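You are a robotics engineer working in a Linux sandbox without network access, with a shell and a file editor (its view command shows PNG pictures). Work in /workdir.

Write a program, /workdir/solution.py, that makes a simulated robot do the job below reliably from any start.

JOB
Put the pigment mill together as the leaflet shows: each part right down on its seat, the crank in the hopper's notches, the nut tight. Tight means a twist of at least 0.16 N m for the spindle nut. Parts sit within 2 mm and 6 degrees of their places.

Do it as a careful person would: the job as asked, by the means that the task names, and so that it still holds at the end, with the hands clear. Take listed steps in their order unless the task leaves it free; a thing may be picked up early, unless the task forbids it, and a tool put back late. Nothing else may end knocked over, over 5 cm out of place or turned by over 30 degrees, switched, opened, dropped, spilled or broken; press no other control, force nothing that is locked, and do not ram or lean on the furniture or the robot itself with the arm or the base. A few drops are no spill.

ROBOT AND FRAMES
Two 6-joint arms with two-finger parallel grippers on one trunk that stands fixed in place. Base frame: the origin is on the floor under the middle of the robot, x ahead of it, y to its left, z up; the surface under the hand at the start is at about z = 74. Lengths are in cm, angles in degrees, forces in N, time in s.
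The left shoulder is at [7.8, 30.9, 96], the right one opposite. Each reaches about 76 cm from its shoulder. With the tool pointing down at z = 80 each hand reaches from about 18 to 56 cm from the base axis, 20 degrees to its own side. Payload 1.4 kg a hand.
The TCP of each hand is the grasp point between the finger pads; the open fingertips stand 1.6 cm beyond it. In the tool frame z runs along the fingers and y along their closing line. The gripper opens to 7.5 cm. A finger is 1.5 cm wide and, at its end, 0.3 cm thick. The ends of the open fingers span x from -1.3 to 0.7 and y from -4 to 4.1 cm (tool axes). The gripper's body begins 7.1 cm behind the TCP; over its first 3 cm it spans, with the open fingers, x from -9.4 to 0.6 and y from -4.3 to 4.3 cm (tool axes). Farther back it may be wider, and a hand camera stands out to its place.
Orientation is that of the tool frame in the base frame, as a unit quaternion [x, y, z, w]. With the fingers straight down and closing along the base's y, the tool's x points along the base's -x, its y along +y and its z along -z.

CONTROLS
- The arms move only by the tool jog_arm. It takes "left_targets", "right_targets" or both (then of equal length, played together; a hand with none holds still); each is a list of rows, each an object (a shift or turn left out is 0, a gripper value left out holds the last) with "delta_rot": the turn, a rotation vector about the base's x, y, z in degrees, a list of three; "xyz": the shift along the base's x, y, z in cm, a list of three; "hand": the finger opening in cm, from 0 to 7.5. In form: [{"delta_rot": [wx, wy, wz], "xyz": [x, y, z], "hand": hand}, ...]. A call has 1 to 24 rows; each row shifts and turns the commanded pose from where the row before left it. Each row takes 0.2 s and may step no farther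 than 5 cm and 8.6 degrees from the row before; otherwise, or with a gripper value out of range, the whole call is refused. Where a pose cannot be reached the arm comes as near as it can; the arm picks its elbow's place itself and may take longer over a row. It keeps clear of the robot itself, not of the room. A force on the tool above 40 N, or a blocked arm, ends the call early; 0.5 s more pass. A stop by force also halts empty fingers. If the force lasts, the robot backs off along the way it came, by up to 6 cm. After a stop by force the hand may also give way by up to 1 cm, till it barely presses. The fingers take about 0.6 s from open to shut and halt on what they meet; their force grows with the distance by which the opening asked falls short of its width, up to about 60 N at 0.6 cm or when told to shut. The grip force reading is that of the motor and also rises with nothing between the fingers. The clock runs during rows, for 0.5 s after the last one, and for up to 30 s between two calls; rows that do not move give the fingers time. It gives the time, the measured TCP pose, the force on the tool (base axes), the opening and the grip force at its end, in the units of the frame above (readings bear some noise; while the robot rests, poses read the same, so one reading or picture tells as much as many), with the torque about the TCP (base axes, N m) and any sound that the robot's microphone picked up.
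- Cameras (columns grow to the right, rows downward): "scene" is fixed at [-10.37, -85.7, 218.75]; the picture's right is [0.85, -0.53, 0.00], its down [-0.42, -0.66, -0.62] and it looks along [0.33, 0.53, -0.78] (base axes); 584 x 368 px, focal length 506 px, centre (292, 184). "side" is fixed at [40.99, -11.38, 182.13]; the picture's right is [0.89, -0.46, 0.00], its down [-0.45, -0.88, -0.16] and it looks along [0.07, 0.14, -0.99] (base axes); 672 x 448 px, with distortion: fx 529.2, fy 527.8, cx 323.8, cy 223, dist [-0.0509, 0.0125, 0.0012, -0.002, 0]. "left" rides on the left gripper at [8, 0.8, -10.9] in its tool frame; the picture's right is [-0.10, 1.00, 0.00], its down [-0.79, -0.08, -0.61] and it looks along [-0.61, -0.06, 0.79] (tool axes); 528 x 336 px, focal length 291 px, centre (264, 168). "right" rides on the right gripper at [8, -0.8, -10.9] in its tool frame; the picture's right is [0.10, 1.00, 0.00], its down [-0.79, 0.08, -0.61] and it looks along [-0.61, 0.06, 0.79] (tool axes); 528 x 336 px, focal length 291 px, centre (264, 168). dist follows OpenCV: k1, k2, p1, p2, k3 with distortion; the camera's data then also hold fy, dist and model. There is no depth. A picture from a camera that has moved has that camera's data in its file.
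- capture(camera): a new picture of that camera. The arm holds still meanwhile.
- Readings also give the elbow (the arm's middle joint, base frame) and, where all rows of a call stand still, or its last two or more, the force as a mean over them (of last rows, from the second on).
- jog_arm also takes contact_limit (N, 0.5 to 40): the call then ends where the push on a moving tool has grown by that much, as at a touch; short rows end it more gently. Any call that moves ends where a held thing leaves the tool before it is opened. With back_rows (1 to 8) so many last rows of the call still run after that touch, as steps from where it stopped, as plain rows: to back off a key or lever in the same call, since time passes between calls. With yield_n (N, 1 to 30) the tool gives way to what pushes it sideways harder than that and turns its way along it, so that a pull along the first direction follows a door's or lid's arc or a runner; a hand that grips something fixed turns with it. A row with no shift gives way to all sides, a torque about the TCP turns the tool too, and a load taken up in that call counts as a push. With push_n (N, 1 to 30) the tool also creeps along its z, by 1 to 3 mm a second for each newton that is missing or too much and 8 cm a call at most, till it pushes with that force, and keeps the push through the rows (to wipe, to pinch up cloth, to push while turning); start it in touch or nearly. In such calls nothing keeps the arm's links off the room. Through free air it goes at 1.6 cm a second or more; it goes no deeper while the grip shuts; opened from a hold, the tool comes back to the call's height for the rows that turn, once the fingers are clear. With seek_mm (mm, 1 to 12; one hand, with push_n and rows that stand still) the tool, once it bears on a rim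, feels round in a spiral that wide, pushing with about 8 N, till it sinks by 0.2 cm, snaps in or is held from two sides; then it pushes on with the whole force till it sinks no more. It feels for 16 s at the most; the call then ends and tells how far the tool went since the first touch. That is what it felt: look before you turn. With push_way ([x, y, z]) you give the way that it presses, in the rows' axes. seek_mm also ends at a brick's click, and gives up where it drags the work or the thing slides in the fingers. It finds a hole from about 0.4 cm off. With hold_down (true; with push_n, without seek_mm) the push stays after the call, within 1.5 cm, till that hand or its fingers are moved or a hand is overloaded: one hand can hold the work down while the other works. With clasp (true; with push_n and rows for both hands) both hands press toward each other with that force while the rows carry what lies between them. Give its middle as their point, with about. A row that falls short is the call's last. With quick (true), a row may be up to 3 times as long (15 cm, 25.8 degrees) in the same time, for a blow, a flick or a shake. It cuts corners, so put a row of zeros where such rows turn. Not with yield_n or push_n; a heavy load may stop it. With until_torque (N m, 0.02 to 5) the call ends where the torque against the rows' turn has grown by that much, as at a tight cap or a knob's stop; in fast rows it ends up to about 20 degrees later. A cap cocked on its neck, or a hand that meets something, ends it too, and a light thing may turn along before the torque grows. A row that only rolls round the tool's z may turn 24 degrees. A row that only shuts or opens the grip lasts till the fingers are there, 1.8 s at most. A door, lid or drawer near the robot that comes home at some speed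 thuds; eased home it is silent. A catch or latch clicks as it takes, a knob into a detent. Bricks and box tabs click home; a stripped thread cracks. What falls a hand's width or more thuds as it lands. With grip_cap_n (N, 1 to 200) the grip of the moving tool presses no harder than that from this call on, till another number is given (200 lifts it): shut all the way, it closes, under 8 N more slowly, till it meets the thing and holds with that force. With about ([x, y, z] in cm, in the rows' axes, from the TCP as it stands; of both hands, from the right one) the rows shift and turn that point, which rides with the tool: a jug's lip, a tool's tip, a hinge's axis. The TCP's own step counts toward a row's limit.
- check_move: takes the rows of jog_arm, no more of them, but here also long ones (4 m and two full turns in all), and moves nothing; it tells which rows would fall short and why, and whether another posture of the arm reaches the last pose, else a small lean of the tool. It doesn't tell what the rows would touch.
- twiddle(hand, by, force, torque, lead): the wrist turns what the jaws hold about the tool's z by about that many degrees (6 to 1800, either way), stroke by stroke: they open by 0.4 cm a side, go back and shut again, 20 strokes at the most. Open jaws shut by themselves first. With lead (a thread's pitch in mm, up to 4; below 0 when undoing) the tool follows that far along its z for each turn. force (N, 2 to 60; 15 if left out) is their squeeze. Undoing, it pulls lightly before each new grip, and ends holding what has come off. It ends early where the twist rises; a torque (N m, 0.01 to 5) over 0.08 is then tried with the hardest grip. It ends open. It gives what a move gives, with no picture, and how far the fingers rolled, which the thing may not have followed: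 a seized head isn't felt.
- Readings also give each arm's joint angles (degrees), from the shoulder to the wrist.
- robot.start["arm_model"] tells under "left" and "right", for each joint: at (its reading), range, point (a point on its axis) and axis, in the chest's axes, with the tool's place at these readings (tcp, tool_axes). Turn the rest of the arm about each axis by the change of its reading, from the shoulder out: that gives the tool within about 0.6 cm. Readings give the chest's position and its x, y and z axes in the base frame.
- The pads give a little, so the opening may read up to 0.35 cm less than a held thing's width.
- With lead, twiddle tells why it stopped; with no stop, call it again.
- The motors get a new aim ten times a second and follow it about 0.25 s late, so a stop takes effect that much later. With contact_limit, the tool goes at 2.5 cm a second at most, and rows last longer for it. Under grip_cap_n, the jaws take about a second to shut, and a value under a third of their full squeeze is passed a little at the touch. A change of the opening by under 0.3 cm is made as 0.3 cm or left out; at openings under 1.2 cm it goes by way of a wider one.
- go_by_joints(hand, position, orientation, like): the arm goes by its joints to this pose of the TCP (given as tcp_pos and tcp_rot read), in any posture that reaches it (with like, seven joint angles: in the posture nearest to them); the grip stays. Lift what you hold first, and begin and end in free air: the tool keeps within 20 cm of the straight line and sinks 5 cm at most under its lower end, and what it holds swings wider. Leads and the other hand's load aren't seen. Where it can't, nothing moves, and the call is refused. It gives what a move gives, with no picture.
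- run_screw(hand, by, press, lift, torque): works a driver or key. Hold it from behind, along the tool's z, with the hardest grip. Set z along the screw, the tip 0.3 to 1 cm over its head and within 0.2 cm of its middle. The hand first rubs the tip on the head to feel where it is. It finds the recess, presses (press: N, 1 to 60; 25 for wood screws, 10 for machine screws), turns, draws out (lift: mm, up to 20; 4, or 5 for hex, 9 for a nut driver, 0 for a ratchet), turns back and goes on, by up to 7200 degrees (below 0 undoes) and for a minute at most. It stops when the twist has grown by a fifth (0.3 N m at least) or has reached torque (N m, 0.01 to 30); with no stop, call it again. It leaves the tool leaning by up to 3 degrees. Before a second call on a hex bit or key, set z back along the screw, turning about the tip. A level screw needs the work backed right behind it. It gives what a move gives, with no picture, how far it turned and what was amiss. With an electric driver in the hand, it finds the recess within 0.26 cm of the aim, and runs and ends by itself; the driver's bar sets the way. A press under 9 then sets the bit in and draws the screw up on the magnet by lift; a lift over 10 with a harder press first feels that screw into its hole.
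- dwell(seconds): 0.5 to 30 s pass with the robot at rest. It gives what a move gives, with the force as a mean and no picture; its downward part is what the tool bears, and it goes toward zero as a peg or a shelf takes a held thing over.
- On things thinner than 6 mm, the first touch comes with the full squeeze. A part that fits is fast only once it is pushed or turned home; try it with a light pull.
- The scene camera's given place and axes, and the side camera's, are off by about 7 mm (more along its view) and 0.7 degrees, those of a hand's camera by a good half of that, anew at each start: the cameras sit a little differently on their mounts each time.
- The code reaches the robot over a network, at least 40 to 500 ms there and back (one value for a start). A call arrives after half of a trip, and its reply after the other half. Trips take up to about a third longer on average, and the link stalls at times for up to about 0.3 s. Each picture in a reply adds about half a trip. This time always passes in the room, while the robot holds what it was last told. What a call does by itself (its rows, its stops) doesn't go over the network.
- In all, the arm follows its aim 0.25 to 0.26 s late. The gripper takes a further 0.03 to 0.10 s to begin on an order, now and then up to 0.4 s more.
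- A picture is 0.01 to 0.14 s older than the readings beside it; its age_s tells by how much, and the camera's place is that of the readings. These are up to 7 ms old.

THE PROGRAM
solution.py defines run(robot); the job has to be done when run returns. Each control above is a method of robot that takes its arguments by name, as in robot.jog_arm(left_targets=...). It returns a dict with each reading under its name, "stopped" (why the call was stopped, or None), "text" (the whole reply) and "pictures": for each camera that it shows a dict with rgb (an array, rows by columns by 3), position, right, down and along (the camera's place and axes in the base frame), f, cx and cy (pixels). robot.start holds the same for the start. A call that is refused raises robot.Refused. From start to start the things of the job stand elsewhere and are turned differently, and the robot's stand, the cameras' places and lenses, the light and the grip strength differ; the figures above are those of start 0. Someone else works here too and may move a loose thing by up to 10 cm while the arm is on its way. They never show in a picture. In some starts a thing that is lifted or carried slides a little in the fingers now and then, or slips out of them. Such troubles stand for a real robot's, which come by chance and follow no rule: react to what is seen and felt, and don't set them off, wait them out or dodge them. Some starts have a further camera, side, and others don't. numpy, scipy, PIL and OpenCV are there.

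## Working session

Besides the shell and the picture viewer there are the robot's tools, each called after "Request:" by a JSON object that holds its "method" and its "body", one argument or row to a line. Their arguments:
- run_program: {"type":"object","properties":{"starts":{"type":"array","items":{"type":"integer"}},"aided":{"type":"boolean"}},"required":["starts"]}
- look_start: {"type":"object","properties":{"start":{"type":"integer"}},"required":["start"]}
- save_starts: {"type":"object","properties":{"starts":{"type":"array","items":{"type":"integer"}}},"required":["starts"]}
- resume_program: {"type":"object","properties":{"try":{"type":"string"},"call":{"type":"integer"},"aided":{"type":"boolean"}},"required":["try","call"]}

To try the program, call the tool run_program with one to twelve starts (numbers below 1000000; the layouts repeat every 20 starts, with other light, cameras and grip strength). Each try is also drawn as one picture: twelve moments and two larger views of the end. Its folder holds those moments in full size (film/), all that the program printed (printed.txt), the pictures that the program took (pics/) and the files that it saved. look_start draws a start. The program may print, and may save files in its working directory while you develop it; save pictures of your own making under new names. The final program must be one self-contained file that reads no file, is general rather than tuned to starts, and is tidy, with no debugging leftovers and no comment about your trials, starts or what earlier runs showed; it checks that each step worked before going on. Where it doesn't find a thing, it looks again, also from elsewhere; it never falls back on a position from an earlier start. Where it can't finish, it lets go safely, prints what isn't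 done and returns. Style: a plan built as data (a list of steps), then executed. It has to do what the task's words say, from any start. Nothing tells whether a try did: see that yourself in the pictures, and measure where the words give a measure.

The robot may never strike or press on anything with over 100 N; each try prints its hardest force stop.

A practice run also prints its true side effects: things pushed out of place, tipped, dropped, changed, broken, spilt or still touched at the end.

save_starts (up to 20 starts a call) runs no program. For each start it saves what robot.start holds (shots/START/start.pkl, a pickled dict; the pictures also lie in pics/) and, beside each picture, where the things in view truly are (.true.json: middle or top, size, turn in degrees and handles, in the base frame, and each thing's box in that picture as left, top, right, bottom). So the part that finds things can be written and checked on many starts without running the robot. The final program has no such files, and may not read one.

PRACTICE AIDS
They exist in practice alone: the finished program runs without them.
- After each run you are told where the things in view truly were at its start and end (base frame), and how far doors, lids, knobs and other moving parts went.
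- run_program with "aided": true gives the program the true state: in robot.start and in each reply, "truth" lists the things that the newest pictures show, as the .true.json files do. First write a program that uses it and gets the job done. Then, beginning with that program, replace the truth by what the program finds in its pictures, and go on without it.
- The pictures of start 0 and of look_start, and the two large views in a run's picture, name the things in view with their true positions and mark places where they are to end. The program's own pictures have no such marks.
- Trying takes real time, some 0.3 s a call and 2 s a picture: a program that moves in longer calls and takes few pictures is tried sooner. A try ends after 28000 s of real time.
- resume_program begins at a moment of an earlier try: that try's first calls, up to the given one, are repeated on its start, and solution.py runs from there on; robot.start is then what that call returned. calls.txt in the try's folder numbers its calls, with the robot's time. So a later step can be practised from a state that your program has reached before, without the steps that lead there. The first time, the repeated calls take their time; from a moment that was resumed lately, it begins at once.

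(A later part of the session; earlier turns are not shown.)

```bash
cd /workdir; cat dev/src/e_motion.py dev/src/f_job.py
```

```text
# ---------------------------------------------------------------- moving

class Trouble(Exception):
    """A step did not work out."""


class Hand:
    """Moves one arm. Its joints trail their commands, so it closes in on a pose in several moves."""
    FRICTION = np.array([0.1, 0.26, 0.26, 0.6, 0.55, 0.55])     # how far each joint trails
    OPEN = 7.5

    def __init__(self, robot, world, arm):
        self.robot, self.world, self.arm, self.name = robot, world, arm, arm.name
        self.side = 1 if arm.name == "left" else -1
        self.lead = np.zeros(6)

    def pose(self):
        return self.arm.pose()

    def bearing(self, point):
        """The heading from the shoulder to a point."""
        x, y = (point - self.arm.points[0])[:2]
        return math.atan2(y, x) / DEG

    def jog(self, rows, **options):
        """Plays the rows; tells why they were stopped, if they were."""
        for first in range(0, len(rows), 24):
            reply = self.robot.jog_arm(**{self.name + "_targets": rows[first:first + 24]}, **options)
            self.world.read(reply)
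            if reply["stopped"]:
                return reply["stopped"]
        return None

    def grip(self, opening, force=200):
        stopped = self.jog([{"hand": float(opening)}, {}, {}], grip_cap_n=force)
        if stopped and opening == 0:
            raise Trouble(f"the {self.name} hand was stopped while closing: {stopped}")

    def glide(self, path, **options):
        """Moves through true tool poses, a row for each, adding each joint's friction the way that it turns."""
        arm, rows = self.arm, []
        angles, lead = arm.angles, self.lead
        command = arm.forward(angles + lead)[0]
        for target in path:
            goal = arm.solve(target, margin=0.5, start=angles)
            if goal is None:
                raise Trouble(f"the {self.name} hand cannot reach {target[:3, 3].round(1)}")
            way = goal - angles
            lead = lead + np.clip(np.abs(way) / 0.12, 0, 1) ** 2 * (np.sign(way) * self.FRICTION - lead)
            before, command, angles = command, arm.forward(goal + lead)[0], goal
            step = between(before, command)
            rows.append({"xyz": step[:3].tolist(), "delta_rot": step[3:].tolist()})
        stopped = self.jog(rows, **options)
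        self.lead = np.zeros(6) if stopped else np.clip(lead + angles - arm.angles, -self.FRICTION, self.FRICTION)
        return stopped

    def step_to(self, target, pace=2.5):
        start = self.pose()
        step = between(start, target)
        count = max(1, math.ceil(norm(step[:3]) / pace), math.ceil(norm(step[3:]) / min(6, 3 * pace)))
        stopped = self.glide([moved(start, step * (k + 1) / count) for k in range(count)])
        if stopped:
            raise Trouble(f"the {self.name} hand was stopped: {stopped}")

    def move(self, target, tolerance=1.5, point=(0, 0, 0), pace=2.5, tries=8):
        """Brings the tool to the target, till a point of it (tool frame) is within the tolerance."""
        for _ in range(tries):
            miss = between(self.pose() @ pose(point), target @ pose(point))
            if norm(miss[:3] * (1, 1, 0.5)) < tolerance and norm(miss[3:]) < 0.5 + 3 * tolerance:
                return
            self.step_to(target, pace)

    def travel(self, target, height, tolerance=1.5):
        """Goes to the target by way of a safe height."""
        if norm((target - self.pose())[:2, 3]) > 3:
            for T in (self.pose(), target):
                over = raised(T, max(0.0, height - T[2, 3]))
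                for _ in range(8):
                    if self.reaches(over):
                        break
                    over = pose(turn((0, 0, self.bearing(over[:3, 3]))) @ (-1.5, 0, 0)) @ over
                self.move(over)
        self.move(target, tolerance)

    def reaches(self, *targets):
        return all(self.arm.solve(T) is not None for T in targets)

    def picture(self):
        return Picture(self.robot.capture(camera=self.name)["pictures"][self.name])


# ---------------------------------------------------------------- the job

@dataclass(frozen=True)
class Fitting:
    """How a part is gripped and where it goes."""
    model: Model
    on: Model                      # the part that it sits on
    seat: float                    # height of the seat above that part's underside
    key: float                     # how far above the seat its key begins to engage
    handle: tuple                  # where the fingertips go
    width: float
    squeeze: float


TIP = np.array([0.45, 0, 1.5])     # the lowest corner of the leaning fingers (tool frame)
SPINDLE_TIP = 14.12
SLID = np.array([0.4, 0.4, 0.4, 7, 7, 7])


class Job:
    def __init__(self, robot):
        self.world = World(robot.start)
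        self.hands = [Hand(robot, self.world, arm) for arm in self.world.arms]
        self.mill = self.part(MILL)
        for arm in self.world.arms:
            self.world.track(arm, arm.camera, Picture(robot.start["pictures"][arm.name]))

    def part(self, model):
        return self.world.parts[model.name]

    def other(self, hand):
        return self.hands[hand is self.hands[0]]

    def safe_height(self):
        return self.world.board.pose()[2, 3] + 19

    def on_mill(self, part):
        """The part's pose relative to the mill base."""
        return inv(self.mill.pose()) @ part.pose()

    # ------------------------------------------------------------ looking

    def look(self, hand, watched=None, wanted=(), tag=""):
        """Takes a picture and updates all that it shows. Tells whether the watched part is where it was thought."""
        world, camera, picture = self.world, hand.arm.camera, hand.picture()
        seen = {}
        for part in sorted(world.parts.values(), key=lambda part: part is watched):
            if part.known:
                seen[part] = world.track(part, camera, picture, SLID if part is watched else None)
        for part in world.parts.values():
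            strayed = seen.get(part) is False and part.parent is world.board and part is not self.mill
            if strayed or (part in wanted and not part.known):
                world.search(part, camera, picture)
                seen.setdefault(part, None)
        debug_look(self, hand, picture, seen, tag)
        return seen.get(watched)

    def lookouts(self, near=None):
        """Poses to search from, with their hands: first around a point, then all over the table."""
        height = self.world.board.pose()[2, 3] + 25
        if near is not None:
            hand = min(self.hands, key=lambda hand: norm(hand.arm.points[0] - near))
            for back, swing in ((9, 0), (12, 25), (12, -25)):
                heading = hand.bearing(near) + swing
                place = np.r_[near[:2], height] - turn((0, 0, heading)) @ (back, 0, 0)
                yield hand, pose(place, tool_axes(heading, 14))
        for x, y, heading in ((43, 14, -20), (44, 29, 0), (33, 22, -10), (48, 22, 10), (38, 44, 15), (36, 12, -35)):
            for hand in self.hands:
                yield hand, pose((x, hand.side * y, height), tool_axes(hand.side * heading, 12))

    def find(self, parts, near=None):
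        """Looks from one place after another till the parts are known."""
        for hand, lookout in self.lookouts(near):
            if all(part.known for part in parts):
                return
            if hand.reaches(lookout):
                self.make_room(hand, lookout)
                hand.travel(lookout, self.safe_height())
                self.look(hand, wanted=parts, tag="find")
        missing = [part.name for part in parts if not part.known]
        if missing:
            raise Trouble("cannot find the " + " and the ".join(missing))

    def make_room(self, hand, target):
        other = self.other(hand)
        if norm((other.pose() - target)[:2, 3]) < 20:
            self.park(other)

    def park(self, hand):
        height = self.safe_height()
        hand.travel(pose((36, hand.side * 30, height + 4), tool_axes(0, 15)), height)

    def watch(self, hand):
        """Puts a hand beside the mill, its camera on the spindle."""
        axis = self.mill.pose()[:3, 3]
        for swing, lean in ((28, 40), (20, 40), (28, 48), (10, 45)):
            heading = hand.bearing(axis) - hand.side * swing
            post = pose(axis + turn((0, 0, heading)) @ (-13, 0, 17.5), tool_axes(heading, lean))
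            if hand.reaches(post):
                if norm(between(hand.pose(), post)) > 5:
                    hand.travel(post, self.safe_height())
                    self.look(hand, tag="watch")
                return
        raise Trouble(f"the {hand.name} hand cannot get a view of the mill")

    # ------------------------------------------------------------ picking up

    def grasp_pose(self, fitting, heading, lean, T=None):
        T = self.part(fitting.model).pose() if T is None else T
        axes = leaning(T) @ tool_axes(heading, lean)
        return pose(apply(T, fitting.handle) - axes @ TIP, axes)

    def seat_height(self, fitting):
        return self.on_mill(self.part(fitting.on))[2, 3] + fitting.seat

    def final_yaws(self, fitting):
        """The yaws (base frame) at which the part may sit. The crank is to lie as it does in the kit."""
        yaw = yaw_of(self.part(fitting.on).pose())
        if fitting.model is NUT:
            return yaw_of(self.part(NUT).pose()) + np.arange(-90, 91, 10)
        if fitting.model is HOPPER:
            yaw += 90 * round(wrap(self.crank_yaw - yaw) / 90)
        return yaw + np.arange(0, 360, 180 if fitting.model in (HOPPER, CRANK) else 90)

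    def is_clear(self, tool, opening, but):
        points = apply(tool, hand_points(opening))
        return not any(part.shape.holds(apply(inv(part.pose()), points), 0.6).any()
                       for part in self.world.parts.values() if part.known and part is not but)

    def plan_grasp(self, fitting):
        """The hand, its heading and lean, such that it can both take the part and put it on the mill."""
        part, axis = self.part(fitting.model), self.mill.pose()[:3, 3]
        place, yaw, options = part.pose()[:3, 3], yaw_of(part.pose()), []
        for hand, lean, swing, final in itertools.product(self.hands, (40, 46, 52), range(-80, 81, 8),
                                                          self.final_yaws(fitting)):
            heading = hand.bearing(place) + swing
            off = wrap(heading + final - yaw - hand.bearing(axis))
            cost = swing ** 2 + 3 * off ** 2 + 150 * (lean - 40) + 3000 * (hand.side * (place - axis)[1] < 0)
            if fitting.model is CRANK:
                cost += 2 * wrap(heading - yaw + 90, 180) ** 2
            if abs(off) < 50:
                options.append((cost, hand, heading, lean, final))
        for _, hand, heading, lean, final in sorted(options, key=lambda option: option[0]):
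            grasp = self.grasp_pose(fitting, heading, lean)
            put = [self.grasp_pose(fitting, heading + final - yaw, lean, upright(axis + (0, 0, z), final))
                   for z in (self.seat_height(fitting), SPINDLE_TIP + 2)]
            if (all(self.is_clear(raised(grasp, z), fitting.width + 2, part) for z in (0, 2, 4, 7))
                    and hand.reaches(*put, grasp, raised(grasp, put[1][2, 3] - grasp[2, 3]))):
                return hand, heading, lean, final - yaw
        raise Trouble(f"no way to grip the {part.name}")

    def approach(self, fitting):
        """Brings open fingers around the part, looking on the way. Starts anew if the part has been moved."""
        part = self.part(fitting.model)
        for _ in range(5):
            if not part.known:
                self.find([part], part.pose()[:3, 3])
            hand, heading, lean, turning = self.plan_grasp(fitting)
            planned = part.pose()
            self.watch(self.other(hand))
            hand.grip(min(Hand.OPEN, fitting.width + 2.5))
            for height, tolerance in ((6.5, 0.8), (2.0, 0.25), (0, 0.12)):
                target = raised(self.grasp_pose(fitting, heading, lean), height + 1.5 * (height > 0 and fitting.model in (CRANK, HOPPER)))
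                hand.travel(target, self.safe_height(), tolerance)
                seen = self.look(hand, part, tag="approach")
                change = between(planned, part.pose())
                if not seen or norm(change[:3]) > 1.5 or norm(change[3:]) > 15:
                    part.known = seen or norm(change[:3]) > 1.5
                    hand.move(raised(hand.pose(), 7 - height))
                    break
            else:
                hand.move(self.grasp_pose(fitting, heading, lean), 0.12, TIP, pace=1)
                return hand, turning
        raise Trouble(f"the {part.name} does not stay where it is seen")

    def take(self, hand, fitting):
        part = self.part(fitting.model)
        hand.grip(0, fitting.squeeze)
        part.hand_over(hand.arm, (0.15, 0.15, 0.1, 2, 2, 2))
        self.check_grip(hand, fitting)

    def holds(self, hand, fitting):
        return abs(hand.arm.opening - fitting.width) < 0.55

    def check_grip(self, hand, fitting):
        if not self.holds(hand, fitting):
            raise Trouble(f"the {fitting.model.name} is not in the {hand.name} hand")

    # ------------------------------------------------------------ putting on the spindle

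    def observe(self, hand, fitting, tag=""):
        """Both cameras look at the held part."""
        part = self.part(fitting.model)
        self.check_grip(hand, fitting)
        part.loosen((0.03, 0.03, 0.03, 0.5, 0.5, 0.3))
        seen = [self.look(h, part, tag=tag) for h in (hand, self.other(hand))]
        debug_rel(self, part, hand)
        if not any(seen):
            raise Trouble(f"lost sight of the {part.name}")

    def bring(self, hand, part, height, yaw, tolerance, tries=10):
        """Brings the held part upright onto the spindle's axis, at a height and yaw relative to the mill."""
        hand.move(self.mill.pose() @ upright((0, 0, height), yaw) @ inv(part.local), tolerance, part.local[:3, 3],
                  tries=tries)

    def sink(self, hand, part, height, stride, push=0.5):
        """Lowers the held part to a height, or till the hand is `push` behind its command. Returns how far it is."""
        behind = 0.0
        while behind < push and self.on_mill(part)[2, 3] - behind > height + 0.1:
            before = self.on_mill(part)[2, 3]
            drop = min(stride if behind < 0.3 else 0.25, before - behind - height)
            hand.step_to(raised(hand.pose(), -drop), pace=0.5)
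            behind = max(0.0, behind + drop - (before - self.on_mill(part)[2, 3]) - 0.04)
            say("    sink", round(self.on_mill(part)[2, 3], 2), "behind", round(behind, 2), self.on_mill(part)[:2, 3], hand.arm.force)
        return behind

    def thread_on(self, hand, fitting, yaw):
        """Gets the part's hole over the spindle's tip."""
        part = self.part(fitting.model)
        self.bring(hand, part, SPINDLE_TIP + 1.8, yaw, 0.5)
        self.observe(hand, fitting, "over")
        for _ in range(6):
            for _ in range(3):
                self.bring(hand, part, SPINDLE_TIP + 0.4, yaw, 0.07)
                self.observe(hand, fitting, "aim")
                if norm(self.on_mill(part)[:2, 3]) < (0.12 if fitting.width < 4 or fitting.model is RUNNER else 0.3):
                    break
            for height in (0.05, -0.3):
                self.bring(hand, part, SPINDLE_TIP + height, yaw, 0.0, tries=1)
            behind = self.sink(hand, part, SPINDLE_TIP - 1.0, 0.35)
            self.observe(hand, fitting, "in")
            T = self.on_mill(part)
            if T[2, 3] < SPINDLE_TIP - 0.35 and norm(T[:2, 3]) < 0.7:
                return behind
            hand.step_to(raised(hand.pose(), behind + 0.8), pace=0.5)
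        raise Trouble(f"the {part.name} does not go onto the spindle")

    def settle(self, hand, fitting, yaw):
        """Lowers the part along the spindle and onto its seat."""
        part = self.part(fitting.model)
        for offset in (0, 0, 3, -3, 6, -6, 0, 10, -10):
            ready = self.seat_height(fitting) + fitting.key + 0.35
            behind = self.sink(hand, part, ready, 1.5, push=0.8)
            if behind < 0.8:
                self.observe(hand, fitting, "ready")
                if fitting.key:
                    self.bring(hand, part, ready - 0.1, yaw + offset, 0.08, tries=4)
                behind = self.sink(hand, part, self.seat_height(fitting) - 1.0, 0.35)
            hand.arm.forget_play(0.6)
            self.observe(hand, fitting, "seat")
            gap = self.on_mill(part)[2, 3] - self.seat_height(fitting)
            hand.step_to(raised(hand.pose(), behind - 0.1), pace=0.5)
            if gap < 0.2:
                return
            self.bring(hand, part, self.on_mill(part)[2, 3] + 0.5, yaw + offset, 0.08, tries=2)
        raise Trouble(f"the {part.name} does not go down to its seat")

    def let_go(self, hand, fitting, parent):
        """Opens the fingers and draws them back."""
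        self.part(fitting.model).hand_over(parent, (0.05, 0.05, 0.15, 1, 1, 1.5))
        hand.grip(min(Hand.OPEN, fitting.width + 1.4))
        hand.move(hand.pose() @ pose((0, 0, -5.5)), pace=1.2)
        hand.grip(Hand.OPEN)

    def is_seated(self, fitting):
        T = self.on_mill(self.part(fitting.model))
        return abs(T[2, 3] - self.seat_height(fitting)) < 0.2 and norm(T[:2, 3]) < 0.25 and tilt_of(T) < 3

    def carry(self, fitting):
        """Takes the part and gets it onto the spindle. Returns the hand and the part's yaw on the mill."""
        part = self.part(fitting.model)
        hand, turning = self.approach(fitting)
        wanted = yaw_of(part.pose()) + turning
        self.take(hand, fitting)
        hand.move(raised(hand.pose(), 3), pace=1)
        self.look(hand, part, tag="lifted")
        hand.move(raised(hand.pose(), SPINDLE_TIP + 1.8 - self.on_mill(part)[2, 3]), 1.0, pace=1.8)
        self.check_grip(hand, fitting)
        yaw = min(self.final_yaws(fitting), key=lambda yaw: abs(wrap(yaw - wanted))) - yaw_of(self.mill.pose())
        self.thread_on(hand, fitting, yaw)
        return hand, yaw

    def recover(self, fitting):
        """After trouble with a part: frees the hands, and forgets where the part is if it has got away."""
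        part = self.part(fitting.model)
        for hand in self.hands:
            if part.parent is hand.arm:
                hand.jog([{}] * 4)
                if self.holds(hand, fitting):
                    raise Trouble("put back not written")
                place = part.pose()[:3, 3]
                part.put(self.world.board, upright(np.r_[place[:2], self.world.board.pose()[2, 3]], yaw_of(part.pose())), SLID)
                part.known = False
                hand.grip(Hand.OPEN)

    # ------------------------------------------------------------ the steps of the plan

    def survey(self):
        self.find(list(self.world.parts.values()))
        self.crank_yaw = yaw_of(self.part(CRANK).pose())

    def stack(self, fitting):
        part = self.part(fitting.model)
        for _ in range(5):
            try:
                hand, yaw = self.carry(fitting)
                self.settle(hand, fitting, yaw)
                self.let_go(hand, fitting, self.mill)
                for h in (hand, self.other(hand)):
                    self.look(h, part, tag="done")
                debug_rel(self, part, hand)
                if self.is_seated(fitting):
                    return
                raise SystemExit("not seated")
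            except Trouble as trouble:
                print(f"{part.name}: {trouble}")
                self.recover(fitting)
        raise Trouble(f"the {part.name} is not on its seat")


FITTINGS = [
    Fitting(BEDSTONE, MILL, 4.62, 1.2, (0, 0, 0.4), 5.5, 60),
    Fitting(RUNNER, BEDSTONE, 2.0, 0, (0, 0, 0.4), 5.5, 60),
    Fitting(HOPPER, RUNNER, 2.21, 0.8, (0, 0, 1.0), 5.5, 30),
    Fitting(CRANK, HOPPER, 2.85, 0.6, (6.52, 0, 1.3), 1.6, 60),
    Fitting(NUT, CRANK, 0.74, 0, (0, 0, 0.35), 3.05, 40)]
```

```bash
cd /workdir; cat dev/src/y_debug.py dev/src/z_exp.py; cat dev/emb.py dev/load.py dev/mv.py
```

```text
# ================================================================ development hooks
import pickle, time
np.set_printoptions(suppress=True, precision=2, linewidth=220)
DBG = dict(n=0, calls=0, truth=None, t=0.0)


def draw(world, arm, pic, scale=2):
    im = cv2.resize((255 * (pic.rgb / 255) ** .7).astype(np.uint8), None, fx=scale, fy=scale, interpolation=cv2.INTER_CUBIC)
    for t in [arm] + [p for p in world.parts.values() if p.known]:
        T = inv(arm.camera.pose()) @ t.pose()
        E = world.visible_edges(t, arm.camera, pic)(T)
        if len(E) < 2:
            continue
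        uv, n, _ = pic.marks(T, E)
        off, w = pic.nearest_edges(uv, n, 1)
        for p, o, ww in zip(uv, off, w):
            cv2.circle(im, tuple(int(x) for x in np.round(((p + .5) * scale - .5) * 16)), int(7 * scale), (0, 255, 0) if ww > .2 and abs(o) < .8 else (255, 0, 0), -1, cv2.LINE_AA, 4)
    return im


class Spy:
    def __init__(self, robot):
        self.robot, self.start, self.Refused = robot, robot.start, robot.Refused

    def __getattr__(self, name):
        f = getattr(self.robot, name)

        def call(**kw):
            r = f(**kw)
            DBG['calls'] += 1
            DBG['t'] = r.get('time_s', DBG['t'])
            DBG['last'] = r
            if r.get('truth'):
                DBG['truth'] = r.get('truth')
            if r.get('stopped'):
                print('   STOPPED', r['stopped'])
            for l in r['text'].splitlines():
                if 'sound' in l.lower() or 'heard' in l.lower():
                    print('   SOUND', l)
            return r
        return call


def say(*a):
    print(f"[{DBG['calls']:4d} {DBG['t']:6.1f}]", *a)


def truth_of(name):
    for t in DBG['truth'] or []:
        if t['name'] == name:
            return f"TRUE {t['centre']} yaw {t['yaw']} tilt {t['tilt']} foot {t['foot_top_z'][0]}"
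    return ''


def snap(world, arm, pic, tag):
    cv2.imwrite(f"v{DBG['n']:03d}_{arm.name[0]}_{tag}.jpg", draw(world, arm, pic)[..., ::-1], [1, 88])
    DBG['n'] += 1


def debug_look(job, hand, picture, seen, tag):
    say(DBG['n'], hand.name, tag, ' '.join(f"{p.name[:4]} {getattr(p, 'score', 0):.2f}{'' if s else '!' if s is False else '?'}" for p, s in seen.items() if getattr(p, 'score', 0) or s is False))
    snap(job.world, hand.arm, picture, tag)


def debug_rel(job, part, hand):
    T = job.on_mill(part)
    say(f"   {part.name} rel {T[:3, 3]} yaw {yaw_of(part.pose()):.1f} (mill {yaw_of(job.mill.pose()):.1f}) tilt {turn_of(leaning(T))[:2]} sd {np.sqrt(np.diag(job.world.doubt_between(part, job.mill)))[[0, 1, 2, 5]]}",
        truth_of(part.name), 'F', hand.arm.force, 'w', hand.arm.opening)


def save_state(job, name):
    robots = [h.robot for h in job.hands]
    for h in job.hands:
        h.robot = None
    import copy
    w = job.world
    st = dict(doubt=w.doubt, board=w.board.local, crank_yaw=job.crank_yaw, calls=DBG['calls'], lead=[h.lead for h in job.hands],
              arms=[(a.errors, a.camera.local, a.angles) for a in w.arms],
              parts={n: (p.local, p.known, w.members.index(p.parent) if p.parent else None) for n, p in w.parts.items()}, start={k: v for k, v in robots[0].start.items()})
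    pickle.dump(st, open(f'state_{name}.pkl', 'wb'))
    for h, r in zip(job.hands, robots):
        h.robot = r
    say('SAVED', name)


def load_state(robot):
    st = pickle.loads(STATE)
    robot.start = st['start']
    job = Job(robot)
    w = job.world
    w.board.local, job.crank_yaw = st['board'], st['crank_yaw']
    for a, h, (e, c, q), lead in zip(w.arms, job.hands, st['arms'], st['lead']):
        a.errors, a.camera.local, a.angles, a.cache, h.lead = e, c, q, None, lead
    for n, (T, known, parent) in st['parts'].items():
        p = w.parts[n]
        p.local, p.known, p.parent = T, known, None if parent is None else w.members[parent]
    w.doubt = st['doubt']
    DBG['calls'] = st['calls']
    job.hands[0].jog([{}])
    return job

def run(robot):
    job = load_state(Spy(robot))
    L, R = job.hands
    f = FITTINGS[4]; nut = job.part(NUT); mill = job.mill
    print([t for t in DBG['truth'] or [] if 'nut' in t['name']])
    def tr(n): return [(t['yaw'], t['foot_top_z'][0]) for t in DBG['truth'] or [] if t['name'] == n]
    def rep(tag):
        say(tag, 'hd', round(yaw_of(R.pose() @ inv(pose(R=tool_axes(0, 46)))), 1), 'nut', job.on_mill(nut)[:3, 3], 'F', R.arm.force, 'T', R.arm.torque, 'w', R.arm.opening, DBG['last']['right_finger_force'], tr('spindle nut'), tr('crank'), tr('mill base'))
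    def G(hd, z):
        return job.grasp_pose(f, hd, 46, mill.pose() @ upright((0, 0, z)))
    z = job.on_mill(nut)[2, 3]
    nut.hand_over(mill, (0.02, 0.02, 0.05, .5, .5, 1))
    R.grip(4.6)
    hi, lo = 80, -20
    R.move(G(hi, z), 0.15, TIP)
    for k in range(30):
        R.grip(0, 12)
        T0 = R.pose(); M = mill.pose()
        near = z < 12.47
        st = R.glide([M @ upright((0, 0, -a * .125 / 360), -a) @ inv(M) @ T0 for a in np.linspace(0, hi - lo, 48 if near else 15)[1:]], until_torque=0.12 if near else 0.2); rep('turned')
        if st:
            break
        R.grip(4.6); z -= 100 * .125 / 360
        R.glide([G(a, z) for a in np.linspace(lo, hi, 15)[1:]])
        nut.loosen((0.02, 0.02, 0.05, .3, .3, 0))
        if k % 3 == 0 or z < 12.55:
            job.look(R, nut, tag='open'); z = job.on_mill(nut)[2, 3]; say('   z', z, 'seat', job.seat_height(f))
        R.move(G(hi, z), 0.15, TIP, tries=3)
    print([t for t in DBG['truth'] or [] if 'nut' in t['name']])
    R.grip(4.6); rep('open')
    hd = yaw_of(R.pose() @ inv(pose(R=tool_axes(0, 46))))
    R.glide([G(a, z) for a in np.linspace(hd, 60, 15)[1:]]); job.look(R, nut, tag='open'); job.look(L, nut, tag='open'); z = job.on_mill(nut)[2, 3]; say('   z', z, 'seat', job.seat_height(f))
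    R.move(G(60, z), 0.1, TIP)
    save_state(job, 'snug')
    for force in (8, 15, 30, 60):
        R.grip(0, force); rep(f'shut {force}')
        for i in range(10):
            M = mill.pose()
            R.glide([M @ upright((0, 0, 0), -2) @ inv(M) @ R.pose(), ]); rep('  step')
import sys,pickle,base64,zlib,numpy as np
st=pickle.load(open(sys.argv[1],'rb'))
s=st['start']; s['pictures']={k:{**v} for k,v in s['pictures'].items() if k in('left','right')}
for v in s['pictures'].values(): v['rgb']=np.zeros_like(v['rgb'])
open('/workdir/dev/src/y_state.py','w').write("import base64, zlib\nSTATE = zlib.decompress(base64.b64decode(%r))\n"%base64.b64encode(zlib.compress(pickle.dumps(st))).decode())
import os,glob
os.environ.setdefault('OMP_NUM_THREADS','1'); os.environ.setdefault('OPENBLAS_NUM_THREADS','1')
for _f in sorted(glob.glob('/workdir/dev/src/[a-w]_*.py')): exec(compile(open(_f).read(),_f,'exec'),globals())
import pickle,time,sys
sys.path.insert(0,'/workdir/dev')
from mont import mont
np.set_printoptions(suppress=True,precision=2,linewidth=200)
def draw(world,arm,pic,scale=2):
    im=cv2.resize((255*(pic.rgb/255)**.7).astype(np.uint8),None,fx=scale,fy=scale,interpolation=cv2.INTER_CUBIC)
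    for t in [arm]+[p for p in world.parts.values() if p.known]:
        T=inv(arm.camera.pose())@t.pose(); E=world.visible_edges(t,arm.camera,pic)(T)
        if len(E)<2: continue
        uv,n,_=pic.marks(T,E); off,w=pic.nearest_edges(uv,n,1)
        for p,o,ww in zip(uv,off,w): cv2.circle(im,tuple(np.round(((p+.5)*scale-.5)*16).astype(int)),int(8*scale),(0,255,0) if ww>.2 and abs(o)<.8 else (255,0,0),-1,cv2.LINE_AA,4)
    return im
import sys,glob
from PIL import Image
from mont import mont
d=glob.glob(f'/workdir/runs/{sys.argv[1]}*')[0]; idx=[int(i) for i in sys.argv[2].split(',')]
box=[int(x) for x in sys.argv[5].split(',')] if len(sys.argv)>5 else (0,0,1056,560)
fs=[glob.glob(f'{d}/v{i:03d}_*')[0] for i in idx]
mont([Image.open(f).crop(box) for f in fs],'/workdir/z.png',int(sys.argv[3]) if len(sys.argv)>3 else 2,float(sys.argv[4]) if len(sys.argv)>4 else .8,[f.split('/')[-1] for f in fs])
```

```bash
cd /workdir; ls runs/009_start0 | head -100; cat runs/009_start0/printed.txt | cut -c1-230 | head -230
```

```text
calls.txt
film
film.png
pics
printed.txt
solution.py
state_beds.pkl
state_copp.pkl
state_cran.pkl
state_nut.pkl
state_runn.pkl
v000_l_find.jpg
v001_r_find.jpg
v002_l_find.jpg
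v003_r_find.jpg
v004_l_find.jpg
v005_r_watch.jpg
v006_l_approach.jpg
v007_l_approach.jpg
v008_l_approach.jpg
v009_l_lifted.jpg
v010_l_find.jpg
v011_l_approach.jpg
v012_l_approach.jpg
v013_l_approach.jpg
v014_l_lifted.jpg
v015_l_over.jpg
v016_r_over.jpg
v017_l_aim.jpg
v018_r_aim.jpg
v019_l_in.jpg
v020_r_in.jpg
v021_l_ready.jpg
v022_r_ready.jpg
v023_l_seat.jpg
v024_r_seat.jpg
v025_l_done.jpg
v026_r_done.jpg
v027_l_watch.jpg
v028_r_approach.jpg
v029_r_approach.jpg
v030_r_approach.jpg
v031_r_lifted.jpg
v032_r_over.jpg
v033_l_over.jpg
v034_r_aim.jpg
v035_l_aim.jpg
v036_r_aim.jpg
v037_l_aim.jpg
v038_r_in.jpg
v039_l_in.jpg
v040_r_ready.jpg
v041_l_ready.jpg
v042_r_seat.jpg
v043_l_seat.jpg
v044_r_done.jpg
v045_l_done.jpg
v046_r_watch.jpg
v047_l_approach.jpg
v048_l_approach.jpg
v049_l_approach.jpg
v050_l_lifted.jpg
v051_l_over.jpg
v052_r_over.jpg
v053_l_aim.jpg
v054_r_aim.jpg
v055_l_aim.jpg
v056_r_aim.jpg
v057_l_in.jpg
v058_r_in.jpg
v059_l_ready.jpg
v060_r_ready.jpg
v061_l_seat.jpg
v062_r_seat.jpg
v063_l_done.jpg
v064_r_done.jpg
v065_l_watch.jpg
v066_r_approach.jpg
v067_r_approach.jpg
v068_r_approach.jpg
v069_r_lifted.jpg
v070_r_over.jpg
v071_l_over.jpg
v072_r_aim.jpg
v073_l_aim.jpg
v074_r_aim.jpg
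v075_l_aim.jpg
v076_r_aim.jpg
v077_l_aim.jpg
v078_r_in.jpg
v079_l_in.jpg
v080_r_ready.jpg
v081_l_ready.jpg
v082_r_seat.jpg
v083_l_seat.jpg
v084_r_done.jpg
v085_l_done.jpg
v086_r_approach.jpg
v087_r_approach.jpg
v088_r_approach.jpg
[   2    3.6] 0 left find mill 0.54? beds 0.74? runn 0.77? copp 0.38? cran 0.16? spin 0.19?
[   4   11.8] 1 right find mill 0.63 beds 0.79 runn 0.72 cran 0.75?
[   6   16.9] 2 left find mill 0.63 beds 0.80 copp 0.35?
[   8   20.1] 3 right find mill 0.67 runn 0.65 cran 0.76 spin 0.48?
[  10   22.4] 4 left find mill 0.61 beds 0.77 runn 0.76 cran 0.56 spin 0.60 copp 0.46?
[  12   26.4] 5 right watch mill 0.70 beds 0.81 copp 0.73
[  16   32.1] 6 left approach mill 0.64 copp 0.52 beds 0.73
[  20   35.1] 7 left approach mill 0.65 copp 0.61 beds 0.63
[  23   37.0] 8 left approach mill 0.60 copp 0.59 cran 0.30? beds 0.62
[  29   42.4] 9 left lifted mill 0.63 copp 0.60 beds 0.61
   STOPPED stopped in row 8 (left hand): the held thing left the tool; the commanded pose is now the measured one
   SOUND heard: thud
bedstone: the left hand was stopped: stopped in row 8 (left hand): the held thing left the tool; the commanded pose is now the measured one
   STOPPED stopped in row 1 (left hand): the held thing left the tool; the commanded pose is now the measured one
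[  34   49.9] 10 left find mill 0.65 runn 0.76 copp 0.54 cran 0.60 spin 0.62 beds 0.76?
[  38   55.4] 11 left approach mill 0.66 runn 0.76 copp 0.51 cran 0.67 beds 0.74
[  42   58.5] 12 left approach mill 0.63 runn 0.67 copp 0.46 cran 0.55 beds 0.63
[  48   62.9] 13 left approach mill 0.55 runn 0.67 copp 0.46 cran 0.47 beds 0.63
[  53   67.5] 14 left lifted mill 0.63 runn 0.75 copp 0.58 cran 0.54 beds 0.61
[  56   72.2] 15 left over mill 0.68 runn 0.69 cran 0.64 spin 0.69 beds 0.71
[  57   72.2] 16 right over mill 0.65 copp 0.74 beds 0.70
[  57   72.2]    bedstone rel [-0.38 -0.15 15.88] yaw 1.5 (mill 2.9) tilt [1.08 0.28] sd [0.06 0.1  0.04 6.98] TRUE [54.1, -2.1, 92.1] yaw -90.0 tilt 1 foot 91.0 F [-4.7  3.9 -1.2] w 5.48
[  64   77.7] 17 left aim mill 0.75 runn 0.73 cran 0.71 spin 0.69 beds 0.67
[  65   77.7] 18 right aim mill 0.65 copp 0.74 beds 0.73
[  65   77.7]    bedstone rel [ 0.26 -0.04 14.48] yaw 7.0 (mill 2.8) tilt [-0.81 -0.22] sd [0.03 0.03 0.02 3.74] TRUE [54.6, -2.1, 90.7] yaw -89.0 tilt 1 foot 89.7 F [-1.4  0.8 -2.9] w 5.46
[  68   81.1]     sink 13.02 behind 0.0 [-0.27  0.18] [ 1.5 -0.9 -1.2]
[  69   81.1] 19 left in mill 0.82 runn 0.73 cran 0.67 spin 0.67 beds 0.67
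[  70   81.1] 20 right in mill 0.64 copp 0.75 beds 0.59
[  70   81.1]    bedstone rel [-0.11  0.32 13.1 ] yaw 1.2 (mill 2.7) tilt [0.65 0.16] sd [0.02 0.03 0.02 2.66] TRUE [54.3, -1.7, 89.4] yaw -94.0 tilt 1 foot 88.3 F [ 1.5 -0.9 -1.2] w 5.46
[  71   83.1]     sink 11.68 behind 0.04 [0.08 0.31] [0.1 0.1 0.6]
[  72   84.3]     sink 10.18 behind 0.0 [0.1  0.11] [0.7 1.4 0.2]
[  73   85.6]     sink 8.65 behind 0.0 [0.17 0.06] [-0.8 -0.1  0.1]
[  74   86.8]     sink 7.1 behind 0.0 [0.19 0.01] [ 0.2 -0.3  1.9]
[  75   87.8]     sink 6.03 behind 0.0 [ 0.14 -0.02] [-0.1  0.4  0.5]
[  76   87.8] 21 left ready mill 0.59 runn 0.73 cran 0.69 spin 0.50 beds 0.53
[  77   87.8] 22 right ready mill 0.60 copp 0.66 beds 0.67
[  77   87.8]    bedstone rel [0.28 0.03 6.04] yaw 0.8 (mill 2.7) tilt [ 0.03 -0.9 ] sd [0.02 0.02 0.02 2.24] TRUE [54.7, -2.0, 82.3] yaw -94.0 tilt 1 foot 81.3 F [-0.1  0.4  0.5] w 5.46
[  82   92.6]     sink 5.52 behind 0.0 [-0.02  0.03] [-2.1  0.6  1.4]
[  83   93.6]     sink 5.04 behind 0.0 [-0.01  0.01] [-1.6  0.7  1.5]
[  84   94.4]     sink 4.61 behind 0.0 [-0.05 -0.04] [0.  0.3 3.4]
[  85   95.2]     sink 4.48 behind 0.19 [-0.03 -0.03] [-2.   2.2  7.7]
[  86   96.0]     sink 4.37 behind 0.38 [-0.06 -0.05] [-3.4  3.9 13.7]
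[  87   96.8]     sink 4.31 behind 0.53 [-0.06 -0.06] [-4.7  4.8 17.9]
[  88   96.8] 23 left seat mill 0.58 runn 0.73 cran 0.66 spin 0.49 beds 0.45
[  89   96.8] 24 right seat mill 0.54 copp 0.49 beds 0.66
[  89   96.8]    bedstone rel [-0.07 -0.17  4.79] yaw 8.6 (mill 2.7) tilt [ 1.12 -0.6 ] sd [0.1  0.1  0.1  4.83] TRUE [54.4, -2.0, 80.9] yaw -92.0 tilt 0 foot 79.9 F [-4.7  4.8 17.9] w 5.46
[  94  103.0] 25 left done mill 0.63 runn 0.69 cran 0.68 spin 0.57 beds 0.73
[  95  103.0] 26 right done mill 0.66 copp 0.29? beds 0.70
[  95  103.0]    bedstone rel [ 0.02 -0.01  4.61] yaw 10.3 (mill 2.7) tilt [-0.2  -0.33] sd [0.02 0.02 0.02 1.98] TRUE [54.4, -2.0, 80.9] yaw -92.0 tilt 0 foot 79.9 F [-1.2  0.8 -1.6] w 7.46
[  95  103.0] SAVED beds
[  98  106.8] 27 left watch mill 0.61 beds 0.64 runn 0.64 cran 0.52 spin 0.50
[ 102  111.3] 28 right approach mill 0.71 beds 0.53 copp 0.70 cran 0.67 runn 0.74
[ 106  114.3] 29 right approach mill 0.67 beds 0.33? copp 0.63 cran 0.67 runn 0.67
[ 113  119.6] 30 right approach mill 0.66 beds 0.43 copp 0.71 cran 0.62 spin 0.48 runn 0.67
[ 117  123.5] 31 right lifted mill 0.62 copp 0.67 cran 0.72 runn 0.44
[ 120  128.2] 32 right over mill 0.68 beds 0.67 copp 0.52 runn 0.46
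[ 121  128.2] 33 left over mill 0.60 beds 0.62 cran 0.53 spin 0.52 runn 0.60
[ 121  128.2]    runner stone rel [-0.82  0.45 15.8 ] yaw -78.0 (mill 2.7) tilt [-1.27 -3.88] sd [0.1  0.05 0.04 6.55] TRUE [53.6, -1.9, 92.5] yaw -81.0 tilt 4 foot 90.7 F [-5.5 -3.9 -2.9] w 5.43
[ 127  133.0] 34 right aim mill 0.76 beds 0.53 runn 0.65
[ 128  133.0] 35 left aim mill 0.61 beds 0.65 cran 0.51 spin 0.51 runn 0.61
[ 128  133.0]    runner stone rel [ 0.17  0.   14.25] yaw -82.9 (mill 2.7) tilt [ 1.27 -0.06] sd [0.11 0.06 0.04 7.06] TRUE [54.6, -2.2, 91.0] yaw -84.0 tilt 1 foot 89.4 F [ 6.2  2.6 -1.2] w 5.43
[ 139  141.7] 36 right aim mill 0.77 beds 0.54 runn 0.62
[ 140  141.7] 37 left aim mill 0.59 beds 0.66 cran 0.51 spin 0.55 runn 0.65
[ 140  141.7]    runner stone rel [-0.   -0.03 14.57] yaw -82.0 (mill 2.7) tilt [-1.08 -0.62] sd [0.1  0.05 0.04 7.06] TRUE [54.5, -2.3, 91.3] yaw -83.0 tilt 0 foot 89.8 F [-2.2 -0.8 -4.2] w 5.43
[ 143  144.8]     sink 13.23 behind 0.0 [-0.08  0.06] [ 0.3 -0.2  0.7]
[ 144  145.6]     sink 12.92 behind 0.0 [-0.1   0.06] [ 0.3 -0.2  0.5]
[ 145  145.6] 38 right in mill 0.76 beds 0.60 copp 0.55 runn 0.68
[ 146  145.6] 39 left in mill 0.59 beds 0.65 cran 0.54 spin 0.51 runn 0.70
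[ 146  145.6]    runner stone rel [ 0.02 -0.02 12.92] yaw -81.0 (mill 2.6) tilt [0.87 0.64] sd [0.02 0.02 0.02 0.85] TRUE [54.4, -2.1, 89.7] yaw -82.0 tilt 1 foot 88.1 F [ 0.3 -0.2  0.5] w 5.43
[ 147  147.7]     sink 11.22 behind 0.0 [0.03 0.  ] [0.9 0.  1.1]
[ 148  148.9]     sink 9.52 behind 0.0 [-0.    0.06] [0.4 0.  1.1]
[ 149  150.1]     sink 7.7 behind 0.0 [-0.04  0.13] [-3.1 -2.4 -0.5]
[ 150  151.0]     sink 6.74 behind 0.0 [-0.08  0.12] [-0.2 -0.6  1.2]
[ 151  151.0] 40 right ready mill 0.68 beds 0.42 runn 0.72
[ 152  151.0] 41 left ready mill 0.55 beds 0.59 spin 0.45 runn 0.54
[ 152  151.0]    runner stone rel [-0.05  0.    6.75] yaw -81.3 (mill 2.6) tilt [0.84 1.07] sd [0.02 0.02 0.02 0.77] TRUE [54.4, -2.0, 83.5] yaw -82.0 tilt 1 foot 81.9 F [-0.2 -0.6  1.2] w 5.43
[ 153  152.7]     sink 6.55 behind 0.11 [0.09 0.  ] [-8.1 -4.3  7.2]
[ 154  153.4]     sink 6.42 behind 0.29 [ 0.11 -0.05] [-6.7 -1.1 14.1]
[ 155  154.2]     sink 6.34 behind 0.52 [ 0.13 -0.07] [-7.6 -2.  18.3]
[ 156  154.2] 42 right seat mill 0.68 beds 0.42 runn 0.68
[ 157  154.2] 43 left seat mill 0.43 beds 0.42 spin 0.36 runn 0.62
[ 157  154.2]    runner stone rel [0.1  0.04 6.6 ] yaw -81.3 (mill 2.6) tilt [0.49 0.24] sd [0.02 0.02 0.02 0.79] TRUE [54.5, -2.0, 83.4] yaw -82.0 tilt 1 foot 81.9 F [-7.6 -2.  18.3] w 5.43
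[ 162  160.2] 44 right done mill 0.71 beds 0.57 copp 0.61 runn 0.77
[ 163  160.2] 45 left done mill 0.56 beds 0.42 cran 0.42 spin 0.47! runn 0.70
[ 163  160.2]    runner stone rel [0.1  0.01 6.61] yaw -80.2 (mill 2.6) tilt [-0.05 -0.41] sd [0.02 0.02 0.02 0.86] TRUE [54.5, -2.0, 83.4] yaw -82.0 tilt 0 foot 81.9 F [ 0.5 -0.6 -1.7] w 7.5
[ 163  160.2] SAVED runn
[ 166  164.5] 46 right watch mill 0.67 beds 0.51 runn 0.72 copp 0.74
[ 170  170.7] 47 left approach copp 0.57
[ 175  174.4] 48 left approach copp 0.66
[ 177  175.8] 49 left approach copp 0.64
[ 180  179.3] 50 left lifted copp 0.61
[ 183  185.0] 51 left over mill 0.57 runn 0.58 cran 0.64 spin 0.57 copp 0.60
[ 184  185.0] 52 right over mill 0.62 beds 0.53 runn 0.67 copp 0.70
[ 184  185.0]    copper hopper rel [-0.38 -0.09 16.06] yaw -78.4 (mill 2.6) tilt [ 1.15 -0.22] sd [0.07 0.07 0.03 0.86] TRUE [54.1, -2.0, 93.0] yaw -81.0 tilt 1 foot 91.2 F [-6.   3.4 -2.6] w 5.68
[ 191  190.7] 53 left aim mill 0.57 runn 0.66 cran 0.57 spin 0.68 copp 0.55
[ 192  190.7] 54 right aim mill 0.60 beds 0.51 runn 0.65 copp 0.70
[ 192  190.7]    copper hopper rel [ 0.22  0.32 14.33] yaw -80.3 (mill 2.6) tilt [-0.04  0.3 ] sd [0.08 0.08 0.03 0.86] TRUE [54.6, -1.8, 91.3] yaw -83.0 tilt 1 foot 89.6 F [ 5.9 -3.   0.2] w 5.68
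[ 197  194.9] 55 left aim mill 0.53 runn 0.68 cran 0.66 spin 0.71 copp 0.56
[ 198  194.9] 56 right aim mill 0.61 beds 0.58 runn 0.66 copp 0.70
[ 198  194.9]    copper hopper rel [-0.07  0.01 14.65] yaw -80.5 (mill 2.6) tilt [ 0.3  -0.12] sd [0.08 0.08 0.03 0.84] TRUE [54.3, -2.0, 91.6] yaw -83.0 tilt 1 foot 89.9 F [-4.2  2.5 -2.2] w 5.68
[ 201  198.2]     sink 13.41 behind 0.25 [0.12 0.06] [ 1.2 -0.5  0.6]
[ 202  198.2] 57 left in mill 0.60 runn 0.65 cran 0.66 spin 0.67 copp 0.59
[ 203  198.2] 58 right in mill 0.61 beds 0.54 runn 0.62 copp 0.74
[ 203  198.2]    copper hopper rel [ 0.2   0.09 13.28] yaw -80.0 (mill 2.6) tilt [-0.84 -0.51] sd [0.07 0.07 0.03 0.84] TRUE [54.5, -2.0, 90.3] yaw -82.0 tilt 1 foot 88.5 F [ 1.2 -0.5  0.6] w 5.68
[ 204  200.3]     sink 11.85 behind 0.03 [0.32 0.11] [-0.4  1.2  0.6]
[ 205  201.4]     sink 10.2 behind 0.0 [0.39 0.09] [-0.2  0.1  1.6]
[ 206  202.2]     sink 9.53 behind 0.0 [0.33 0.18] [ 0.2 -1.1  0.7]
[ 207  202.2] 59 left ready mill 0.74 beds 0.49 runn 0.59 cran 0.68 spin 0.62 copp 0.54
[ 208  202.2] 60 right ready mill 0.55 beds 0.54 runn 0.45 copp 0.68
[ 208  202.2]    copper hopper rel [ 0.38 -0.06  9.64] yaw -79.1 (mill 2.6) tilt [-1.52 -1.86] sd [0.07 0.07 0.05 0.87] TRUE [54.7, -2.1, 86.7] yaw -82.0 tilt 2 foot 84.9 F [ 0.2 -1.1  0.7] w 5.68
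[ 212  206.3]     sink 9.46 behind 0.0 [-0.11  0.07] [-1.4  1.4  0.9]
[ 213  207.1]     sink 9.32 behind 0.17 [0.09 0.  ] [ 1.  -0.7  1.2]
[ 214  207.8]     sink 8.78 behind 0.0 [ 0.03 -0.05] [-5.2  3.4  0.6]
[ 215  208.6]     sink 8.64 behind 0.17 [ 0.21 -0.11] [-1.5  0.4 10.7]
[ 216  209.4]     sink 8.53 behind 0.36 [ 0.22 -0.11] [-3.2  1.8 14.5]
[ 217  210.2]     sink 8.45 behind 0.49 [ 0.22 -0.14] [-9.3  5.3 13.9]
[ 218  211.0]     sink 8.39 behind 0.55 [ 0.21 -0.16] [-7.5  5.9 16.8]
[ 219  211.0] 61 left seat mill 0.70 beds 0.57 runn 0.61 cran 0.66 spin 0.60 copp 0.55
[ 220  211.0] 62 right seat mill 0.55 beds 0.50 runn 0.45 copp 0.61
[ 220  211.0]    copper hopper rel [0.28 0.3  8.67] yaw -80.4 (mill 2.7) tilt [2.11 0.82] sd [0.14 0.12 0.07 0.93] TRUE [54.6, -2.1, 85.8] yaw -83.0 tilt 0 foot 84.1 F [-7.5  5.9 16.8] w 5.68
[ 225  216.8] 63 left done mill 0.72 beds 0.52 runn 0.56 cran 0.63 spin 0.65 copp 0.59
[ 226  216.8] 64 right done mill 0.63 beds 0.51 runn 0.48 copp 0.54
[ 226  216.8]    copper hopper rel [ 0.1  -0.02  8.76] yaw -82.1 (mill 2.7) tilt [0.57 0.44] sd [0.02 0.02 0.02 0.6 ] TRUE [54.6, -2.1, 85.8] yaw -83.0 tilt 0 foot 84.1 F [ 0.6 -1.3 -0.8] w 7.48
[ 226  216.8] SAVED copp
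[ 229  220.1] 65 left watch mill 0.61 beds 0.55 runn 0.63 copp 0.58 cran 0.50 spin 0.47
[ 233  225.9] 66 right approach cran 0.79
[ 235  227.2] 67 right approach cran 0.72
[ 244  234.3] 68 right approach spin 0.54 cran 0.73
[ 249  239.0] 69 right lifted spin 0.52 cran 0.76
[ 252  244.4] 70 right over mill 0.63 runn 0.41 copp 0.48 cran 0.72
[ 253  244.4] 71 left over mill 0.64 beds 0.47 runn 0.55 copp 0.60 spin 0.55 cran 0.57
[ 253  244.4]    crank rel [ 0.09  0.07 15.87] yaw -83.5 (mill 2.6) tilt [-2.81  1.61] sd [0.03 0.02 0.02 0.56] TRUE [54.6, -2.5, 93.1] yaw -86.0 tilt 5 foot 90.6 F [-5.5 -2.6 -2.6] w 1.65
[ 264  253.5] 72 right aim mill 0.68 beds 0.40 runn 0.60 copp 0.54 cran 0.76
[ 265  253.5] 73 left aim mill 0.64 beds 0.46 runn 0.53 copp 0.58 spin 0.48 cran 0.62
[ 265  253.5]    crank rel [-0.19 -0.09 14.27] yaw -82.1 (mill 2.6) tilt [0.4  0.39] sd [0.02 0.02 0.02 0.55] TRUE [54.3, -2.7, 91.5] yaw -84.0 tilt 1 foot 89.5 F [ 1.7  0.7 -0.6] w 1.65
[ 276  262.5] 74 right aim mill 0.65 beds 0.42 runn 0.63 copp 0.55 cran 0.75
[ 277  262.5] 75 left aim mill 0.64 beds 0.46 runn 0.49 copp 0.56 spin 0.41 cran 0.66
[ 277  262.5]    crank rel [-0.05 -0.12 14.4 ] yaw -81.9 (mill 2.6) tilt [-0.17  0.01] sd [0.14 0.06 0.05 0.58] TRUE [54.5, -2.8, 91.6] yaw -84.0 tilt 1 foot 89.6 F [-2.3 -1.1 -2.6] w 1.65
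[ 279  264.1] 76 right aim mill 0.58 beds 0.35? runn 0.51 copp 0.52 cran 0.70
[ 280  264.1] 77 left aim mill 0.62 beds 0.46 runn 0.49 copp 0.55 spin 0.43 cran 0.63
[ 280  264.1]    crank rel [ 0.06 -0.22 14.36] yaw -82.5 (mill 2.6) tilt [-0.33  0.06] sd [0.02 0.02 0.02 0.54] TRUE [54.5, -2.8, 91.7] yaw -85.0 tilt 1 foot 89.5 F [-3.5 -0.9 -3.4] w 1.65
[ 283  267.5]     sink 13.2 behind 0.0 [-0.03  0.13] [-0.8  0.2  0.3]
[ 284  267.5] 78 right in mill 0.66 beds 0.39 runn 0.62 copp 0.51 cran 0.72
[ 285  267.5] 79 left in mill 0.63 beds 0.46 runn 0.51 copp 0.52 spin 0.43 cran 0.67
[ 285  267.5]    crank rel [ 0.    0.03 13.26] yaw -82.8 (mill 2.6) tilt [ 0.07 -0.27] sd [0.02 0.02 0.02 0.54] TRUE [54.5, -2.5, 90.5] yaw -85.0 tilt 1 foot 88.5 F [-0.8  0.2  0.3] w 1.65
[ 286  269.4]     sink 12.5 behind 0.0 [-0.02  0.04] [ 0.3  0.3 -0.7]
[ 287  269.4] 80 right ready mill 0.68 beds 0.50 runn 0.54 copp 0.48 cran 0.73
[ 288  269.4] 81 left ready mill 0.62 beds 0.48 runn 0.48 copp 0.53 spin 0.44 cran 0.66
[ 288  269.4]    crank rel [-0.01  0.05 12.51] yaw -82.8 (mill 2.6) tilt [ 0.1 -0.3] sd [0.02 0.02 0.01 0.54] TRUE [54.4, -2.5, 89.8] yaw -85.0 tilt 1 foot 87.7 F [ 0.3  0.3 -0.7] w 1.65
[ 289  271.1]     sink 12.22 behind 0.01 [0.   0.06] [-0.9 -1.2  1. ]
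[ 290  271.9]     sink 12.12 behind 0.23 [0.18 0.16] [ 0.4 -2.8  7.5]
[ 291  272.7]     sink 12.05 behind 0.46 [0.39 0.18] [-1.  -1.9  7.1]
[ 292  273.5]     sink 11.94 behind 0.57 [0.49 0.23] [-2.8 -4.3  9. ]
[ 293  273.5] 82 right seat mill 0.66 beds 0.47 runn 0.53 copp 0.50 cran 0.71
[ 294  273.5] 83 left seat mill 0.60 beds 0.45 runn 0.49 copp 0.50 spin 0.47 cran 0.64
[ 294  273.5]    crank rel [ 0.06 -0.02 11.68] yaw -81.7 (mill 2.6) tilt [0.08 4.51] sd [0.14 0.07 0.06 0.58] TRUE [54.7, -2.5, 89.0] yaw -83.0 tilt 6 foot 86.7 F [-2.8 -4.3  9. ] w 1.67
[ 299  280.8] 84 right done mill 0.64 beds 0.37 runn 0.58 copp 0.50 cran 0.66
[ 300  280.8] 85 left done mill 0.63 beds 0.45 runn 0.52 copp 0.51 spin 0.51 cran 0.67
[ 300  280.8]    crank rel [-0.04  0.06 11.64] yaw -82.2 (mill 2.6) tilt [-0.1  -0.41] sd [0.02 0.02 0.02 0.54] TRUE [54.4, -2.5, 88.9] yaw -84.0 tilt 0 foot 86.9 F [-0.9 -1.2 -0.9] w 7.5
[ 300  280.8] SAVED cran
[ 304  287.0] 86 right approach spin 0.66
[ 308  290.0] 87 right approach spin 0.68
[ 313  293.4] 88 right approach spin 0.68
[ 318  298.8] 89 right lifted spin 0.67
[ 322  304.9] 90 right over mill 0.62 runn 0.27? copp 0.51 cran 0.65 spin 0.63
[ 323  304.9] 91 left over mill 0.52 beds 0.49 runn 0.56 copp 0.50 cran 0.64 spin 0.46
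[ 323  304.9]    spindle nut rel [ 0.1  -0.1  15.69] yaw 29.5 (mill 2.6) tilt [-1.29  0.92] sd [0.03 0.03 0.02 8.13] TRUE [54.5, -2.1, 91.8] yaw -60.0 tilt 2 foot 90.9 F [-5.4 -3.5 -2.7] w 3.1
[ 328  308.9] 92 right aim mill 0.64 runn 0.54 copp 0.49 cran 0.64 spin 0.65
[ 329  308.9] 93 left aim mill 0.54 beds 0.46 runn 0.55 copp 0.51 cran 0.62 spin 0.45
[ 329  308.9]    spindle nut rel [ 0.02  0.06 14.46] yaw 29.0 (mill 2.6) tilt [ 0.65 -0.7 ] sd [0.02 0.02 0.02 8.13] TRUE [54.4, -2.0, 90.5] yaw -60.0 tilt 2 foot 89.7 F [-1.6  0.  -2.3] w 3.1
[ 332  312.0]     sink 13.25 behind 0.0 [-0.07 -0.02] [-4.9 -2.9 -1.4]
[ 333  312.8]     sink 13.08 behind 0.0 [-0.01 -0.01] [-5.5 -3.4  1.8]
[ 334  312.8] 94 right in mill 0.66 beds 0.22? runn 0.69 copp 0.51 cran 0.65 spin 0.67
[ 335  312.8] 95 left in mill 0.52 beds 0.49 runn 0.55 copp 0.51 cran 0.62 spin 0.40
[ 335  312.8]    spindle nut rel [ 0.05  0.01 13.21] yaw 29.5 (mill 2.6) tilt [0.06 0.36] sd [0.02 0.02 0.02 8.14] TRUE [54.4, -2.0, 89.3] yaw -60.0 tilt 0 foot 88.5 F [-5.5 -3.4  1.8] w 3.1
[ 335  312.8] SAVED nut
```

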